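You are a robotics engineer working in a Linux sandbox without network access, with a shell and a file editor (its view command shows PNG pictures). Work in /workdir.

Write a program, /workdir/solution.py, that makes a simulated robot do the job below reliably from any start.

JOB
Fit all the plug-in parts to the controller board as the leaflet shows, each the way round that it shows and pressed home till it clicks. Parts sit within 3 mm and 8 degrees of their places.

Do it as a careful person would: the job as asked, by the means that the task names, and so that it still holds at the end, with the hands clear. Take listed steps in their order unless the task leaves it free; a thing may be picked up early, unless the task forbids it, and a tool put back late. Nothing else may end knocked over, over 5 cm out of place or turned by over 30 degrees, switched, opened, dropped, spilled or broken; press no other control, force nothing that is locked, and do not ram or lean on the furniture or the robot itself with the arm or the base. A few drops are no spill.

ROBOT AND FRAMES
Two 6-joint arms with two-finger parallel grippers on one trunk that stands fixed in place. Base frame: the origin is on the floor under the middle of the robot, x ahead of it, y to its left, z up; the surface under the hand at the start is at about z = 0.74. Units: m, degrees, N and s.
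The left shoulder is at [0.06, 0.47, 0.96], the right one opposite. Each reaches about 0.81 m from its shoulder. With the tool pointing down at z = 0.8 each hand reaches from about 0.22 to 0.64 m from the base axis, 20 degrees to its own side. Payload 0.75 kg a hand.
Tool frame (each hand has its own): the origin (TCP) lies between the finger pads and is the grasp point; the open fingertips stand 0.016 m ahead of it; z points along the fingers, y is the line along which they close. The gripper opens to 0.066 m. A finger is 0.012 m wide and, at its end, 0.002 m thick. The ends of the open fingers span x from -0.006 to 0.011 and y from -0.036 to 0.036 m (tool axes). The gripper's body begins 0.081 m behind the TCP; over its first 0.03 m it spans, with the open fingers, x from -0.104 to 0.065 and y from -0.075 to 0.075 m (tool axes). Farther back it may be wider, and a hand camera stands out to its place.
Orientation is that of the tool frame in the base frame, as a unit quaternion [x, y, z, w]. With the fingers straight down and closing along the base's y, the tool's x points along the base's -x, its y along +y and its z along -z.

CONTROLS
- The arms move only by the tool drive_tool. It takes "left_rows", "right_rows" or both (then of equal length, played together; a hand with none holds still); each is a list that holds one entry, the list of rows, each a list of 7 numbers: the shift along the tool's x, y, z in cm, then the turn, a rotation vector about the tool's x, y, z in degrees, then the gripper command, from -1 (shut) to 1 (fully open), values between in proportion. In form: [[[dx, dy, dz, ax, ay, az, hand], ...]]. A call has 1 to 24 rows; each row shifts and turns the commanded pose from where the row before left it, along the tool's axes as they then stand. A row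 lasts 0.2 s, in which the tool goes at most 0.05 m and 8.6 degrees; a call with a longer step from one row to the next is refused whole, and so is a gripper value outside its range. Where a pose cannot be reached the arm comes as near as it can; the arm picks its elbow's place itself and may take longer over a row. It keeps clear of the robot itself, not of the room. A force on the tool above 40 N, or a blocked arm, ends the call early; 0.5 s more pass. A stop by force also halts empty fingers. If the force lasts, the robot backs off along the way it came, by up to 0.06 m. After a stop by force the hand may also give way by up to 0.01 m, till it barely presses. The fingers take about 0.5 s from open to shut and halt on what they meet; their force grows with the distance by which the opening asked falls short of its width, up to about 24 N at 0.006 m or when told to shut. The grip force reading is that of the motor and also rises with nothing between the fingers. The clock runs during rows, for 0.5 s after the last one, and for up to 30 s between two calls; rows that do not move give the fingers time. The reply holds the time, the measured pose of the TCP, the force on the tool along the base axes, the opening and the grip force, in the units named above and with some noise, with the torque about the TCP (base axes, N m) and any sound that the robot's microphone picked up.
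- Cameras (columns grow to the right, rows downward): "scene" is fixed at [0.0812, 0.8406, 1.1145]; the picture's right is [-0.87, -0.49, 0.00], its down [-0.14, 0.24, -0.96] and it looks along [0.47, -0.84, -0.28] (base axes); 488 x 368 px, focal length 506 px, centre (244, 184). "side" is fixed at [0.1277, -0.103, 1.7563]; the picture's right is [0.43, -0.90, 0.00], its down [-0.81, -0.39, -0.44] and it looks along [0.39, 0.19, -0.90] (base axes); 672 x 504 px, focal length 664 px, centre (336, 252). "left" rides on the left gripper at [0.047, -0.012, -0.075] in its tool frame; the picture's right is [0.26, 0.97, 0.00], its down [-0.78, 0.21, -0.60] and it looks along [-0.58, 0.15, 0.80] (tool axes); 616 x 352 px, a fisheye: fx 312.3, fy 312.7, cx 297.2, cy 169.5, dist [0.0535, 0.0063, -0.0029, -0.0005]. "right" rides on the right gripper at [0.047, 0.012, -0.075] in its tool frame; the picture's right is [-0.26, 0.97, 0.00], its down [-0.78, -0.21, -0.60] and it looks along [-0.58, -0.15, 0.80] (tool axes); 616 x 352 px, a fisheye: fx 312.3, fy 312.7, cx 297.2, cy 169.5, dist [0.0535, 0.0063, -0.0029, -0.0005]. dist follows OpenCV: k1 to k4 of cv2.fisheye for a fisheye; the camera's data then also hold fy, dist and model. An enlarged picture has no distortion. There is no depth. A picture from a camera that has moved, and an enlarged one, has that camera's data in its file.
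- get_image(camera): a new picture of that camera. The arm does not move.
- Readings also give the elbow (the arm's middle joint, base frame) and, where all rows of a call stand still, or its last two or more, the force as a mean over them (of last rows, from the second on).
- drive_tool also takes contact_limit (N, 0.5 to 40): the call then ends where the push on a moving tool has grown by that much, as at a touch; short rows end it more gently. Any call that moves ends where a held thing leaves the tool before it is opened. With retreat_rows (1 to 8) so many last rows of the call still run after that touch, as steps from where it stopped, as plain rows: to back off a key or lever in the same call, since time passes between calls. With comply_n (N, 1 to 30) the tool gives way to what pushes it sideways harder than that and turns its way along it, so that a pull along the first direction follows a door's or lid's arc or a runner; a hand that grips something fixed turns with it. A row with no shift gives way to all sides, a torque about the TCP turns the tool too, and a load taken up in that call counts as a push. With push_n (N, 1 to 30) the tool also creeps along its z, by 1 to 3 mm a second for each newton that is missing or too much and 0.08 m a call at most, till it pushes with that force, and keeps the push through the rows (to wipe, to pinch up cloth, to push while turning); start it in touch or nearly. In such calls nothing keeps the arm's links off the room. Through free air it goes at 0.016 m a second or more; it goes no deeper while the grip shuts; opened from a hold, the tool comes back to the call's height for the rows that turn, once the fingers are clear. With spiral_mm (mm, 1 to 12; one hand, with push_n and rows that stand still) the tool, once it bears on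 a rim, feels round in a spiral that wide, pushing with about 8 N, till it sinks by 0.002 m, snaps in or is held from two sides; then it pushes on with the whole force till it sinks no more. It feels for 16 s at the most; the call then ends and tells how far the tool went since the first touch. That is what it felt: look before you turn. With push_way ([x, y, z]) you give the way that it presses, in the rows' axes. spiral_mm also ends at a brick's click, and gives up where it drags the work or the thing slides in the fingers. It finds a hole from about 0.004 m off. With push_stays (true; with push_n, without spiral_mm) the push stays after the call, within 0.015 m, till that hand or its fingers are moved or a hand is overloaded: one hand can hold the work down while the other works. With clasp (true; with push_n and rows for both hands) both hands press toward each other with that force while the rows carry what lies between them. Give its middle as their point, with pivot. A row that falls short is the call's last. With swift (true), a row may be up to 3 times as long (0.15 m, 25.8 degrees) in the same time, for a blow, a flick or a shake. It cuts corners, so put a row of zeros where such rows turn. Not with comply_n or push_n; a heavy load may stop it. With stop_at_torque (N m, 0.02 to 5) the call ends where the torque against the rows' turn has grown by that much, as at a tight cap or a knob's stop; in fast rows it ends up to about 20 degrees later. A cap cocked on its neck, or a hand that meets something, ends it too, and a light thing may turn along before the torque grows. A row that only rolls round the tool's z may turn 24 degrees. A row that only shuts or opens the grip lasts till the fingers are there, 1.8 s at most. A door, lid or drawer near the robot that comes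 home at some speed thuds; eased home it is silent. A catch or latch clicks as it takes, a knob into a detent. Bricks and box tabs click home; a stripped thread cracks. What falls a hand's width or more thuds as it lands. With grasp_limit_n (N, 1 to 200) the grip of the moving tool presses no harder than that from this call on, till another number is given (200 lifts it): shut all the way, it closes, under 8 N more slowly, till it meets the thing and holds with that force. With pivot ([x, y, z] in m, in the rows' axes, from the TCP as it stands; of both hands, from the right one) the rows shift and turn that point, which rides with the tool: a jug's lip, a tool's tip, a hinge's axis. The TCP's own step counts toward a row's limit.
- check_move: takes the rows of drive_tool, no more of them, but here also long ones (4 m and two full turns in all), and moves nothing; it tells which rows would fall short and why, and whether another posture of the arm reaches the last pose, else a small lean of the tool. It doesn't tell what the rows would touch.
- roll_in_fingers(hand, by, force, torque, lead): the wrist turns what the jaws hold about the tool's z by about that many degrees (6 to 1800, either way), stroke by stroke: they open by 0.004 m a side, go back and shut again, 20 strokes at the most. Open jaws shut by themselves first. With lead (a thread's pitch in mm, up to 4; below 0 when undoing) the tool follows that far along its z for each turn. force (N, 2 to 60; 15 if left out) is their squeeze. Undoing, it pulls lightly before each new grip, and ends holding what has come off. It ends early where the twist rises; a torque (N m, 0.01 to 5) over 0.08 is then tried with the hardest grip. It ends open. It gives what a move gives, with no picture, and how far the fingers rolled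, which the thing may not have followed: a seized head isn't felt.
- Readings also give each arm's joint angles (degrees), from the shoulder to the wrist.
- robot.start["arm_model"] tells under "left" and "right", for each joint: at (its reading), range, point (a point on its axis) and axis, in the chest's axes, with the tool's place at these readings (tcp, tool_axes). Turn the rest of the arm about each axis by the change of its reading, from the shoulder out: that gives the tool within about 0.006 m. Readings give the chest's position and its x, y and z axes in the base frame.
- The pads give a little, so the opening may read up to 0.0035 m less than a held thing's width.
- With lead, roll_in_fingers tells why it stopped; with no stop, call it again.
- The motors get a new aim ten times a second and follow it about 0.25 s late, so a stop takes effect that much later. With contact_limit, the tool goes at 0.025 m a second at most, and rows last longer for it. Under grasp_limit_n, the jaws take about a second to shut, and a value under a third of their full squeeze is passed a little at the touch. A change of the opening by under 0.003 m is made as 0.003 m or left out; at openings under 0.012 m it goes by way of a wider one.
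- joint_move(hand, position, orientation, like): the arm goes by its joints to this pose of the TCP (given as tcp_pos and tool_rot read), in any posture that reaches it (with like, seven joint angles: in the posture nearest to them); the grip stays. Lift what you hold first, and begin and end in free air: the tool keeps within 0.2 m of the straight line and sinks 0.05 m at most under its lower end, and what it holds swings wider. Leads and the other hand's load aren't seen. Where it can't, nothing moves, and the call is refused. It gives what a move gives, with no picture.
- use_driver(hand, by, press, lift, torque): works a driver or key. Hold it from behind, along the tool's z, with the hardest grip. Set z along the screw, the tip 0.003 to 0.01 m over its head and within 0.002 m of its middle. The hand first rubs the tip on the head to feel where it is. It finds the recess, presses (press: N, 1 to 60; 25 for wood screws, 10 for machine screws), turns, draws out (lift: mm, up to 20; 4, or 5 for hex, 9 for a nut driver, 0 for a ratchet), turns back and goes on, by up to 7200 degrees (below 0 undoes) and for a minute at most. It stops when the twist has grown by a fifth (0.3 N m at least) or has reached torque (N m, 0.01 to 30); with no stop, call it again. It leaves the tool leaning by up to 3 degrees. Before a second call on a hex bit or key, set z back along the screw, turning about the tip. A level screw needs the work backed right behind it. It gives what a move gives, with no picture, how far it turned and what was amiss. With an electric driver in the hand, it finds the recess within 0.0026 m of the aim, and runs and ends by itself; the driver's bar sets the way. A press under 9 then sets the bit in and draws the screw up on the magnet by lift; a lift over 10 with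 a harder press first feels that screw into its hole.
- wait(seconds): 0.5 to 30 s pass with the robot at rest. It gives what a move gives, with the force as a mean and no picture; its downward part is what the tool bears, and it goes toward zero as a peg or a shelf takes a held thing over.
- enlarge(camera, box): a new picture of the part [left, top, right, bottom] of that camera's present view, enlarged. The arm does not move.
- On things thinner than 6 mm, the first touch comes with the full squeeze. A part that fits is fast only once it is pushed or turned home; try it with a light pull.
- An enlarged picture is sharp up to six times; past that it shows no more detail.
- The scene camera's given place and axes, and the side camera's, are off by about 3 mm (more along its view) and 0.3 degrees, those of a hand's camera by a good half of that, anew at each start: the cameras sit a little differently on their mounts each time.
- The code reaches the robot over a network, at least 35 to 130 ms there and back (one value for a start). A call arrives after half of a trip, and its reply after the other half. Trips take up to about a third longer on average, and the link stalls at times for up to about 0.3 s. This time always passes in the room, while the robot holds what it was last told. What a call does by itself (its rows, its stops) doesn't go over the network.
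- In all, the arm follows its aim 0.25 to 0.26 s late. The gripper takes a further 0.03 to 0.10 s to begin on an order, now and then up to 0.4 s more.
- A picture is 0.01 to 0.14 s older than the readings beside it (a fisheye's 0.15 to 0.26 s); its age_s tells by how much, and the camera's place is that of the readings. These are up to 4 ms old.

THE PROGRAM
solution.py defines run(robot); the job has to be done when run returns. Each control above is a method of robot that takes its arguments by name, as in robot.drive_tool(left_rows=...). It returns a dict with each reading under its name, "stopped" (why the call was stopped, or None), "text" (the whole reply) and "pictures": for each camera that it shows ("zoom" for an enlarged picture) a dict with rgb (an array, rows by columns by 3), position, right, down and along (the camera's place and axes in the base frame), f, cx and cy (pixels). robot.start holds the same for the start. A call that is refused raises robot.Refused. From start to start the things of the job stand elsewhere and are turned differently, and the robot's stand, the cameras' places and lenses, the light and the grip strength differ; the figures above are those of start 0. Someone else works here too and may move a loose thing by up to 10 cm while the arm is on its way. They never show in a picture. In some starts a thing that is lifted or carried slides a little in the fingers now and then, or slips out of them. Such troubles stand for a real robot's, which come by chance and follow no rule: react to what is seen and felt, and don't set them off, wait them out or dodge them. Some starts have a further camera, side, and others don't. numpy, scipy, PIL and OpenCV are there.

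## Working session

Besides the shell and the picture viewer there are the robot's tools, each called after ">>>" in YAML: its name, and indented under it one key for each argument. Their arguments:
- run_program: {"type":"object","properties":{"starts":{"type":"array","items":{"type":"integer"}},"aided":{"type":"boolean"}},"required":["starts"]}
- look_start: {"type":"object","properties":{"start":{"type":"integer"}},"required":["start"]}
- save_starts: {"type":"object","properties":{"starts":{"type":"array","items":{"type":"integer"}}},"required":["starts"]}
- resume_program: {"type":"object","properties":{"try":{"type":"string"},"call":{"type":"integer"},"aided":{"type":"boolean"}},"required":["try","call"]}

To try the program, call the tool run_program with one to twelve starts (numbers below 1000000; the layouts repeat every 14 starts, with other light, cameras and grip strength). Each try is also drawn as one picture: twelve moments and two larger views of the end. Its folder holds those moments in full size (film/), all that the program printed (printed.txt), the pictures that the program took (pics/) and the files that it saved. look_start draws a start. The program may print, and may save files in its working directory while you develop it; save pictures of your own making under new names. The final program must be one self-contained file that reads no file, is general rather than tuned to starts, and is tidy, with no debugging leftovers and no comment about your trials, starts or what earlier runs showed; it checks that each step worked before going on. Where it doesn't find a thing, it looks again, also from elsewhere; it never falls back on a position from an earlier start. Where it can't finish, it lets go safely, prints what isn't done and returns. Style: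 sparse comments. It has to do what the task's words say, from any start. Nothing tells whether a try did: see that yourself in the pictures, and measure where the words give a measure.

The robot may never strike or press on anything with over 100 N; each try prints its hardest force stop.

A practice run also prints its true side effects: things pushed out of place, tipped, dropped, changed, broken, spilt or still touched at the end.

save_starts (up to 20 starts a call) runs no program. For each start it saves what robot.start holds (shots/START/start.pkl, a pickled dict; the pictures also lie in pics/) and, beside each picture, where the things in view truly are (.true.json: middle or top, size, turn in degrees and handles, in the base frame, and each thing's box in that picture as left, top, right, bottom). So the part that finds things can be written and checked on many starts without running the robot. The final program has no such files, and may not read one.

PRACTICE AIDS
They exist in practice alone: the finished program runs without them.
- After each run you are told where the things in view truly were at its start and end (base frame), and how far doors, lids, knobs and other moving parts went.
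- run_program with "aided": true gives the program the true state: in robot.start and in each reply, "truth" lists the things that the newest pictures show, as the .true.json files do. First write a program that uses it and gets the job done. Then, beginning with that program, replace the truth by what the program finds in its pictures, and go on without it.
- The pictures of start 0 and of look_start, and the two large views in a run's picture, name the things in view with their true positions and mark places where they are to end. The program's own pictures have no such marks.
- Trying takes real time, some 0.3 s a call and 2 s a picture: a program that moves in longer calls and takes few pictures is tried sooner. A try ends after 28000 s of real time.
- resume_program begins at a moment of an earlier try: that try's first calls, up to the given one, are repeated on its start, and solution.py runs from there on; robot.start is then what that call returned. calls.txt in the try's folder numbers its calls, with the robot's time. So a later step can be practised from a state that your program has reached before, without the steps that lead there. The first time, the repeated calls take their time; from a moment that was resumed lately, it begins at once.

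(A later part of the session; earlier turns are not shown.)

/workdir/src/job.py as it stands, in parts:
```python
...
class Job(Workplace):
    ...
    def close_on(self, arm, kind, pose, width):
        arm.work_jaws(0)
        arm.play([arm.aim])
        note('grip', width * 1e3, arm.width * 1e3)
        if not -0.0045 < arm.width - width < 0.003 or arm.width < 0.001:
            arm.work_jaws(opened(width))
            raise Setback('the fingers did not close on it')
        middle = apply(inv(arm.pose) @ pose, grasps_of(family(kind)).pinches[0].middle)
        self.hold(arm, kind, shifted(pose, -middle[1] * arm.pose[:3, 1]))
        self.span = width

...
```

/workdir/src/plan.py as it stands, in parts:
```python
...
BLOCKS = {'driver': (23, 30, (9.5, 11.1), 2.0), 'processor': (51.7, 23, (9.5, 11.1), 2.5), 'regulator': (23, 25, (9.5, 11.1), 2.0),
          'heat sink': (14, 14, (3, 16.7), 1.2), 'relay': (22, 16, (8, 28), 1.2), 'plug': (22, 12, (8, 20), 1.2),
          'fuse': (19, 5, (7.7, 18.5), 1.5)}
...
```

View /workdir/runs/026_start0/film.png

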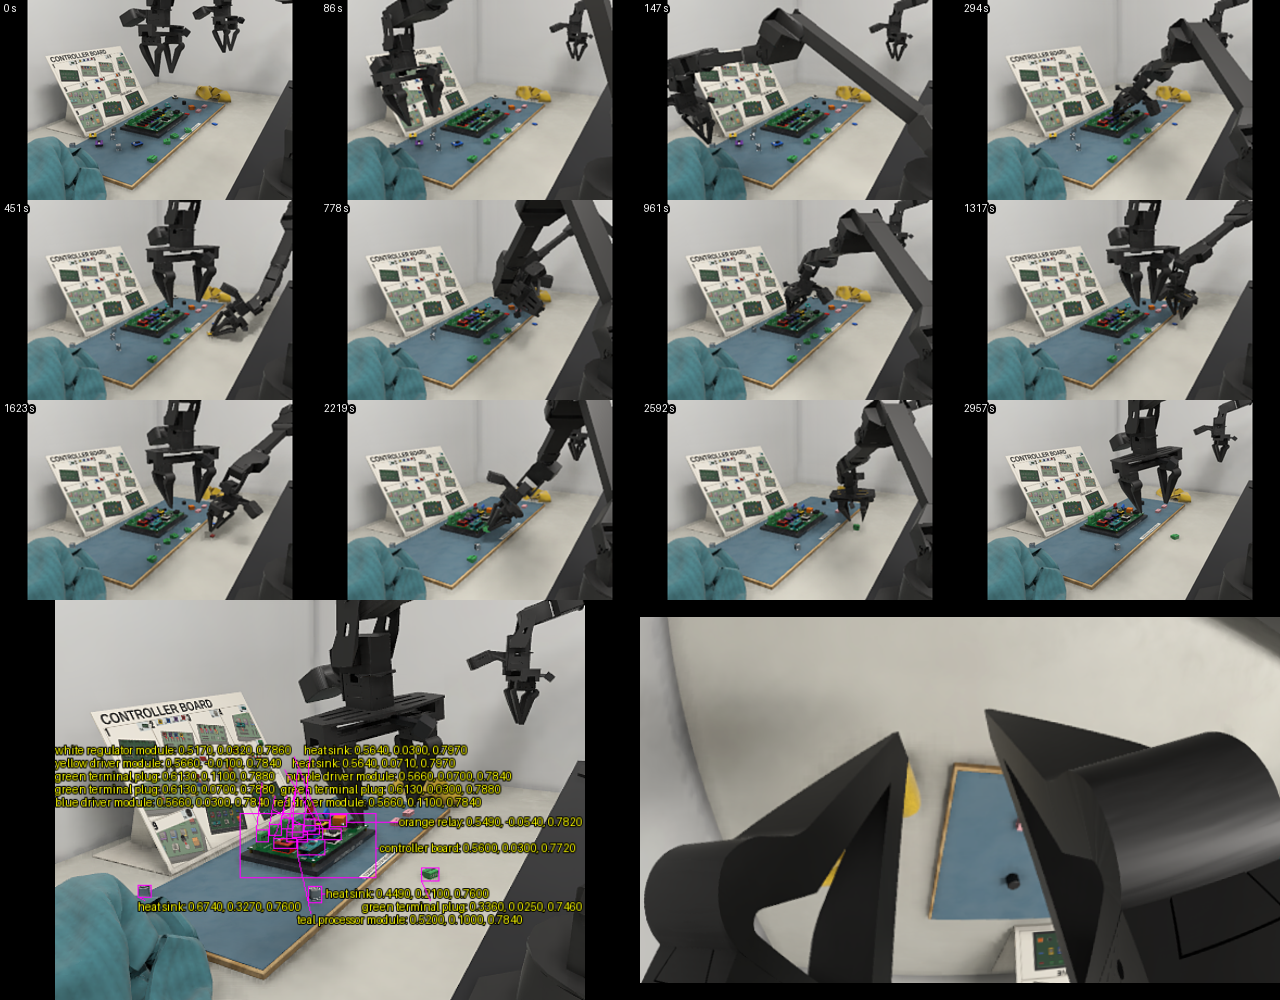

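```bash
cd /workdir && ls -l --time-style=full-iso runs/026_start0/pics | sed -n '2p;$p' | cut -c30-; awk 'NR>150' runs/026_start0/out.txt | grep -e ===== -e SETBACK -e '!!' -e ' grip' -e after -e NOCLICK -e poke -e END -e ' part ' -e gone -e check| cut -c1-100 | awk '{$1=int($1)};1' | paste -sd'|' | sed 's/|\([0-9]* =====\)/\n\1/g; s/the fingers did not close on it/NOCLOSE/g; s/SETBACK/SB/g; s/part left/pL/g; s/part right/pR/g; s/heat sink/hs/g'
```

```text
74 1970-01-01 00:00:00.000000000 +0000 000_left.json
44 1970-01-01 00:00:00.000000000 +0000 995_zoom.png
393 #43 check left 0.61 0.90 -0.1 -0.6 2.2 -1.5 -0.8 -0.6
393 ===== yellow driver cpu 21.08|396 #44 pL yellow driver 0.69 1.10 0|396 grasp left 23.00 tilt 25.81 in part 28.00 up 0.0 0.0 1.0 q 16.6 58.2 53.8 16.1 45.6 141.5|416 grip 23.00 22.40|436 #48 pL yellow driver 0.61 1.00 0|436 grasp right 23.00 tilt 51.59 in part 52.00 up 0.0 -0.0 1.0 q 71.0 45.2 98.6 -99.1 33.7 128.7|453 grip 23.00 22.40|484 after -0.0 0.2 2.1 0.9 -0.2 0.2|492 #53 check right 0.59 0.92 -0.1 -0.5 3.6 -1.8 2.0 0.8|492 poke right tilt 35.00 q 45.6 56.9 53.8 -16.4 36.5 -153.1|509 !! right snap|515 #54 check right 0.60 0.95 0.2 -0.2 1.2 -1.5 1.5 0.6
515 ===== hs cpu 29.67|523 #55 pL hs 0.86 1.07 0.48|523 grasp left 14.00 tilt 7.16 in part 24.00 up -0.4 -0.1 0.9 q 25.4 49.2 68.6 -8.1 61.9 -18.2|539 grip 14.00 12.90|565 grip 14.00 1.00|566 SB NOCLOSE|603 grip 14.00 0.00|604 SB NOCLOSE|639 grip 14.00 0.30|641 SB NOCLOSE|678 grip 14.00 0.00|679 SB NOCLOSE|716 grip 14.00 0.00|718 SB NOCLOSE|751 grip 14.00 0.70|753 SB NOCLOSE|786 grip 14.00 0.00|788 SB NOCLOSE|820 grip 14.00 0.30|822 SB NOCLOSE|856 grip 14.00 0.00|857 SB NOCLOSE|890 grip 14.00 0.30|892 SB NOCLOSE
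925 ===== hs cpu 83.81|928 #69 pL hs 0.83 1.04 0.43|928 grasp left 14.00 tilt 29.43 in part 24.00 up 0.2 0.0 1.0 q 33.1 53.1 65.6 -32.9 48.2 -79.3|953 grip 14.00 13.20|977 !! left snap|978 after 0.7 0.2 1.1 0.7 -0.0 -0.2|985 #73 check left 0.63 0.88 0.4 0.7 0.2 2.0 -1.4 1.0
985 ===== hs cpu 88.99|987 #74 pL hs 0.72 0.90 0.34|987 grasp left 14.00 tilt 49.20 in part 124.00 up 0.2 1.0 0.2 q 19.5 53.1 75.2 74.3 25.2 -107.0|1002 SB it is no longer there|1011 #76 pL hs 0.74 0.93 0.39|1011 grasp left 14.00 tilt 49.22 in part 124.00 up 0.2 1.0 0.2 q 19.5 52.5 75.9 74.8 24.8 -107.6|1027 grasp left 14.00 tilt 37.59 in part 124.00 up -0.2 -1.0 0.0 q 22.3 55.1 66.0 33.8 28.1 114.4|1037 grasp left 14.00 tilt 36.21 in part 36.00 up -0.0 -0.0 1.0 q 19.8 56.9 60.9 37.4 39.0 115.1|1051 grip 14.00 12.90|1084 !! left snap|1086 after -0.1 -0.1 0.5 -0.5 -0.4 -0.0|1091 #82 check left 0.52 0.74 5.8 3.4 -2.0 8.6 -4.9 2.7
1091 ===== hs cpu 110.55|1100 #83 pR hs 0.71 0.90 1.01|1110 #85 pR hs 0.30 0.55 1.18|1121 #87 pL hs 0.49 0.69 0.48|1121 grasp left 14.00 tilt 54.84 in part 56.00 up 0.9 0.4 -0.3 q -7.2 33.6 148.5 162.6 57.1 150.8|1144 SB it is no longer there|1159 #89 gone left hs|1165 #91 pL hs 0.38 0.51 0.45|1173 #93 pL hs 0.58 0.71 0.27|1173 grasp left 14.00 tilt 41.57 in part 104.00 up 0.9 0.1 0.4 q 20.0 60.2 57.6 0.7 20.3 10.6|1188 SB it is no longer there|1200 #95 pR hs 0.42 0.60 0.28|1200 grasp right 14.00 tilt 28.90 in part 116.00 up -0.9 -0.4 -0.1 q 38.5 37.0 101.9 45.6 38.1 -15|1215 SB it is no longer there|1225 #97 pR hs 0.45 0.62 0.24|1225 SB no way to take it|1240 #98 pR hs 0.43 0.61 0.28|1240 SB no way to take it|1255 #99 pR hs 0.44 0.62 0.28|1255 SB no way to take it|1271 #100 pR hs 0.44 0.62 0.21|1271 grasp right 14.00 tilt 18.08 in part 168.00 up -0.4 -0.2 -0.9 q 54.9 34.7 102.1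 -22.0 30.2 12|1285 SB it is no longer there|1292 #102 pR hs 0.45 0.63 0.28|1292 SB no way to take it|1307 #103 pR hs 0.48 0.66 0.25|1307 grasp right 14.00 tilt 13.09 in part 56.00 up -0.9 -0.2 0.4 q 55.0 46.6 77.5 -12.5 63.7 2.1|1314 SB it is no longer there|1322 #105 pR hs 0.46 0.64 0.28|1322 grasp right 14.00 tilt 10.72 in part 152.00 up -0.4 -0.2 -0.9 q 54.9 41.7 85.8 -13.5 54.1 3.5|1335 grasp right 14.00 tilt 22.12 in part 152.00 up -0.7 -0.3 -0.7 q 56.1 34.2 105.3 -32.2 26.3 21|1341 SB it is no longer there
1347 ===== processor cpu 215.28|1351 #108 pR processor 0.58 0.96 0|1351 grasp right 51.70 tilt 19.05 in part 16.00 up -0.0 -0.1 1.0 q 28.9 57.4 53.6 0.4 49.8 -5.1|1367 grip 51.70 50.20|1389 #112 pL processor 0.56 0.94 0|1389 grasp left 51.70 tilt 8.24 in part 8.00 up 0.1 -0.0 1.0 q 54.2 54.0 60.8 7.6 69.1 82.0|1406 grip 51.70 50.50|1430 after -1.6 2.7 1.1 -0.8 -4.1 1.0|1437 #117 check left 0.61 0.95 -2.7 3.3 0.3 3.1 2.2 1.1|1437 poke left tilt 10.00 q 39.3 50.3 60.0 1.3 59.5 -97.3|1452 !! left None stopped in row 3 (left hand): the force on the tool passed its limit at 42 N (th|1458 #118 check left 0.57 0.92 -3.8 2.9 0.8 2.6 2.9 1.0|1458 NOCLICK processor
1458 ===== regulator cpu 223.80|1464 #119 pR regulator 0.68 0.98 0.93|1464 grasp right 25.00 tilt 49.19 in part 48.00 up -0.0 -0.0 1.0 q 4.3 50.2 81.3 73.8 37.5 -108.4|1484 grip 25.00 19.10|1486 SB NOCLOSE|1495 #121 pR regulator 0.66 0.97 0.97|1495 grasp right 25.00 tilt 45.88 in part 44.00 up -0.0 0.0 1.0 q 5.6 49.3 81.1 68.0 34.5 -102.8|1511 grip 25.00 23.80|1535 !! right snap|1536 after -0.7 -0.7 0.4 -0.2 0.2 0.2|1547 #125 check left 0.64 0.86 -0.2 -0.5 2.6 -0.6 -0.9 -1.2
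1547 ===== red fuse cpu 233.35|1555 #126 pR red fuse 0.71 1.12 0|1555 grasp right 19.00 tilt 1.57 in part 92.00 up -0.0 1.0 -0.0 q 39.1 55.7 55.4 0.4 67.3 -45.6|1572 grip 19.00 18.20|1595 #130 pL red fuse 0.59 1.00 0|1595 SB no way to take it|1607 #131 pL red fuse 0.62 1.03 0|1607 grasp right 19.15 tilt 18.01 in part 52.00 up 0.2 0.9 0.3 q 66.3 52.9 66.4 -20.8 56.1 -92.3|1622 grasp right 19.00 tilt 28.96 in part 52.00 up 0.1 -1.0 0.2 q 68.8 49.2 76.7 -36.8 45.4 95.3|1642 grip 19.00 18.20|1677 after -0.7 -0.7 3.6 -7.6 1.4 -0.5|1683 #137 check right 0.61 0.97 0.8 -0.9 5.3 -6.1 -1.1 -1.6|1683 poke right tilt 35.00 q 36.4 56.8 52.7 7.2 35.8 -102.1|1699 !! right None stopped in row 3 (right hand): the force on the tool passed its limit at 45 N (|1705 #138 check right 0.73 1.10 0.9 -0.8 5.6 -8.1 -4.7 -0.5|1705 NOCLICK red fuse
1705 ===== blue fuse cpu 252.82|1710 #139 pR blue fuse 0.69 1.09 0|1710 grasp right 19.00 tilt 24.09 in part 64.00 up 0.1 -1.0 0.0 q 53.5 64.3 44.7 -7.2 94.1 -9.1|1730 grip 19.00 0.00|1731 SB NOCLOSE|1738 #141 pR blue fuse 0.63 1.03 0|1738 SB no way to take it|1751 #142 pR blue fuse 0.68 1.08 0|1751 grasp right 19.00 tilt 5.74 in part 88.00 up 0.1 -1.0 0.0 q 51.7 43.4 83.4 -7.4 52.7 -3.8|1770 grip 19.00 18.20|1798 #146 pL blue fuse 0.64 1.03 0|1798 grasp right 19.00 tilt 29.31 in part 60.00 up 0.0 1.0 0.0 q 65.6 44.3 88.3 -38.9 29.2 -114.7|1821 grip 19.00 18.20|1856 after -0.4 -2.3 4.3 2.2 1.4 -2.2|1865 #151 check right 0.76 1.14 0.5 -0.8 5.7 -12.3 -1.7 -0.4|1865 poke right tilt 30.00 q 38.7 53.2 57.1 3.8 39.7 -7.5|1886 !! right None stopped in row 2 (right hand): the force on the tool passed its limit at 42 N (|1894 #152 check right 0.61 1.00 2.0 -1.1 8.0 -13.9 -16.2 1.0|1894 NOCLICK blue fuse
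1894 ===== relay cpu 273.80|1900 #153 pR relay 0.56 0.98 0|1900 grasp right 22.00 tilt 18.54 in part 24.00 up -0.1 -0.7 0.7 q 32.6 39.5 89.3 -1.6 32.6 -7.9|1912 grip 22.00 21.10|1934 after 0.5 2.0 3.5 2.6 0.7 1.4|1940 #158 check right 0.10 0.09 -0.4 -2.9 5.6 -7.7 -1.0 2.6|1940 poke right tilt 20.00 q 40.5 49.1 60.6 7.7 51.4 157.8|1969 #159 check right 0.18 0.18 1.9 -0.8 -2.4 4.6 2.9 0.6|1969 NOCLICK relay
1969 ===== plug cpu 277.54|1977 #160 pL plug 0.67 1.08 0|1977 grasp left 22.00 tilt 20.30 in part 108.00 up -0.0 1.0 0.0 q 47.2 39.0 91.6 -20.2 33.7 48.7|1987 grasp left 22.00 tilt 19.76 in part 108.00 up 0.0 -1.0 0.0 q 46.9 39.0 91.3 -18.8 33.9 47.0|2001 grip 22.00 21.10|2027 grip 12.00 11.20|2063 #167 pL plug 0.59 0.98 0|2063 grasp left 22.00 tilt 18.40 in part 24.00 up -0.0 -0.1 1.0 q 63.7 61.3 47.5 -15.8 81.5 -54.3|2079 grip 22.00 21.10|2102 after 2.1 -0.8 2.0 -0.5 -1.7 0.3|2109 #172 check left 0.56 0.83 -0.6 -0.6 3.1 -0.6 0.3 0.3|2109 poke left tilt 30.00 q 30.5 52.2 59.5 12.1 39.6 157.0|2128 !! left snap|2134 #173 check left 0.57 0.82 0.0 -0.2 1.2 -0.1 -0.3 -0.1
2134 ===== plug cpu 289.19|2140 #174 pL plug 0.66 1.08 0|2140 grasp left 22.00 tilt 36.91 in part 52.00 up 0.0 -1.0 0.0 q 35.5 63.0 48.7 36.3 80.2 66.3|2159 grip 22.00 20.80|2179 !! left snap|2180 after -0.0 0.6 -0.5 0.3 0.6 -0.6|2190 #178 check left 0.59 0.86 -0.2 -0.2 1.2 0.5 -0.6 0.1
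2190 ===== plug cpu 294.93|2196 #179 pL plug 0.53 0.95 0|2196 grasp left 22.00 tilt 42.77 in part 48.00 up -0.0 -1.0 -0.0 q 56.3 45.4 88.8 -52.1 59.7 124.6|2216 grip 22.00 21.10|2238 !! left snap|2240 after -0.7 0.1 1.4 0.4 0.4 0.3|2246 #183 check left 0.50 0.73 0.2 0.7 0.9 2.2 -1.5 -0.2
2246 ===== plug cpu 300.87|2252 #184 pL plug 0.59 1.01 0|2252 grasp left 22.00 tilt 41.81 in part 48.00 up -0.0 -1.0 0.0 q 41.2 27.5 133.5 -118.6 29.8 -24.|2270 grip 22.00 21.10|2293 #188 pL plug 0.64 1.03 0|2293 grasp right 24.56 tilt 44.20 in part 44.00 up -0.0 0.0 1.0 q 74.3 54.5 72.6 -54.7 57.2 -68.4|2315 grip 24.56 0.00|2317 SB NOCLOSE|2330 #190 pL plug 0.55 0.95 0|2330 grasp right 22.00 tilt 33.15 in part 56.00 up 0.1 -1.0 0.0 q 48.8 65.2 45.6 31.5 81.9 76.8|2355 grip 22.00 0.00|2357 SB NOCLOSE|2368 #192 pL plug 0.67 1.08 0|2368 grasp right 22.00 tilt 36.48 in part 52.00 up 0.0 -1.0 0.0 q 47.3 62.0 53.9 36.8 75.6 70.0|2394 grip 22.00 0.00|2396 SB NOCLOSE|2408 #194 pL plug 0.70 1.09 0|2408 grasp right 22.00 tilt 35.95 in part 52.00 up -0.0 1.0 0.0 q 47.3 60.4 56.6 37.0 73.4 69.6|2434 grip 22.00 0.00|2435 SB NOCLOSE|2444 #196 pR plug 0.72 1.13 0|2444 grasp right 22.00 tilt 37.76 in part 52.00 up -0.0 -1.0 0.0 q 47.0 60.3 58.2 39.6 71.8 66.2|2456 grasp right 22.00 tilt 34.26 in part 56.00 up 0.0 1.0 -0.0 q 48.1 59.1 58.9 36.3 70.3 68.5|2471 grip 22.00 0.00|2473 SB NOCLOSE|2482 #199 pR plug 0.70 1.10 0|2482 grasp right 22.00 tilt 2.67 in part 92.00 up -0.0 -1.0 0.0 q 62.0 56.9 55.6 -3.1 66.9 86.5|2504 grip 22.00 0.00|2506 SB NOCLOSE|2517 #201 pL plug 0.63 1.04 0|2517 grasp left 22.00 tilt 33.33 in part 56.00 up -0.0 -1.0 0.0 q 47.4 62.1 52.4 27.3 85.7 50.1|2528 grasp left 22.00 tilt 35.30 in part 56.00 up -0.0 1.0 -0.0 q 46.8 63.2 51.0 28.8 87.3 49.3|2542 grip 22.00 21.10|2569 #206 pR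 plug 0.65 1.03 0|2569 grasp right 24.56 tilt 40.18 in part 40.00 up -0.0 0.0 1.0 q 40.5 46.2 88.6 54.4 50.7 63.9|2581 grasp left 22.00 tilt 19.48 in part 16.00 up 0.1 0.0 1.0 q 55.0 54.7 61.2 19.6 54.1 -42.1|2601 grip 22.00 21.10|2617 #211 pL plug 0.64 1.03 0|2617 grasp right 24.56 tilt 43.97 in part 44.00 up 0.0 0.0 1.0 q 74.0 54.3 73.5 -55.3 55.7 -69.4|2640 grip 24.56 0.00|2642 SB NOCLOSE
2647 ===== knob cpu 356.75|2652 #213 pR knob 0.81 1.17 0.59|2652 grasp right 18.00 tilt 24.18 in part 24.00 up 0.0 -0.0 1.0 q 33.9 52.6 65.5 -27.7 61.7 -80.2|2673 grip 18.00 0.00|2674 SB NOCLOSE|2683 #215 pR knob 0.85 1.21 0.59|2683 grasp right 18.00 tilt 23.93 in part 24.00 up 0.0 0.0 1.0 q 15.7 55.7 58.8 26.1 66.6 78.1|2703 grip 18.00 0.00|2704 SB NOCLOSE|2714 #217 pR knob 0.77 1.13 0.57|2714 grasp right 18.00 tilt 32.25 in part 32.00 up -0.0 -0.0 1.0 q 13.7 53.5 65.9 37.0 61.0 -103.9|2734 grip 18.00 0.00|2735 SB NOCLOSE|2744 #219 pR knob 0.90 1.26 0.58|2744 grasp right 18.00 tilt 31.76 in part 32.00 up -0.0 -0.0 1.0 q 13.3 53.9 65.8 36.5 60.9 76.9|2764 grip 18.00 0.00|2765 SB NOCLOSE|2776 #221 pR knob 0.76 1.12 0.58|2776 grasp right 18.00 tilt 23.92 in part 24.00 up -0.0 -0.0 1.0 q 15.8 56.0 58.2 26.0 67.0 76.1|2795 grip 18.00 0.00|2796 SB NOCLOSE|2806 #223 pR knob 0.79 1.15 0.60|2806 grasp right 18.00 tilt 23.85 in part 24.00 up -0.0 -0.0 1.0 q 15.8 56.3 57.6 25.8 67.7 75.7|2825 grip 18.00 0.00|2827 SB NOCLOSE|2836 #225 pR knob 0.76 1.13 0.58|2836 grasp right 18.00 tilt 32.54 in part 32.00 up 0.0 -0.0 1.0 q 13.5 54.1 64.8 37.0 62.3 -105.0|2856 grip 18.00 0.00|2857 SB NOCLOSE|2866 #227 pR knob 0.87 1.22 0.59|2866 grasp right 18.00 tilt 24.13 in part 24.00 up -0.0 -0.0 1.0 q 16.5 53.0 63.9 27.2 61.0 -95.3|2885 grip 18.00 0.00|2886 SB NOCLOSE|2895 #229 pR knob 0.79 1.15 0.59|2895 grasp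 right 18.00 tilt 28.11 in part 28.00 up 0.0 0.0 1.0 q 15.1 56.0 59.3 30.7 66.7 -105.1|2914 grip 18.00 0.00|2916 SB NOCLOSE|2925 #231 pR knob 0.87 1.23 0.59|2925 grasp right 18.00 tilt 32.11 in part 32.00 up -0.0 -0.0 1.0 q 13.2 53.9 66.1 37.0 60.6 76.6|2945 grip 18.00 0.00|2946 SB NOCLOSE|2956 END cpu 381.39 MB 509
```

```bash
cd /workdir && ls && wc -l src/*.py && cat mk.sh
```

```text
__pycache__
dev.py
exp
mk.sh
mont.py
pics
runs
shots
solution.py
src
start0
tmp
  245 src/arm.py
  163 src/base.py
   76 src/hand.py
  510 src/job.py
   95 src/models.py
  264 src/plan.py
  149 src/search.py
  150 src/table.py
  288 src/vision.py
 1940 total
#!/bin/bash
cd /workdir; cat src/base.py src/vision.py src/models.py src/search.py src/hand.py src/arm.py src/plan.py src/table.py src/job.py "$@" > /workdir/solution.py && python3 -m py_compile /workdir/solution.py
```

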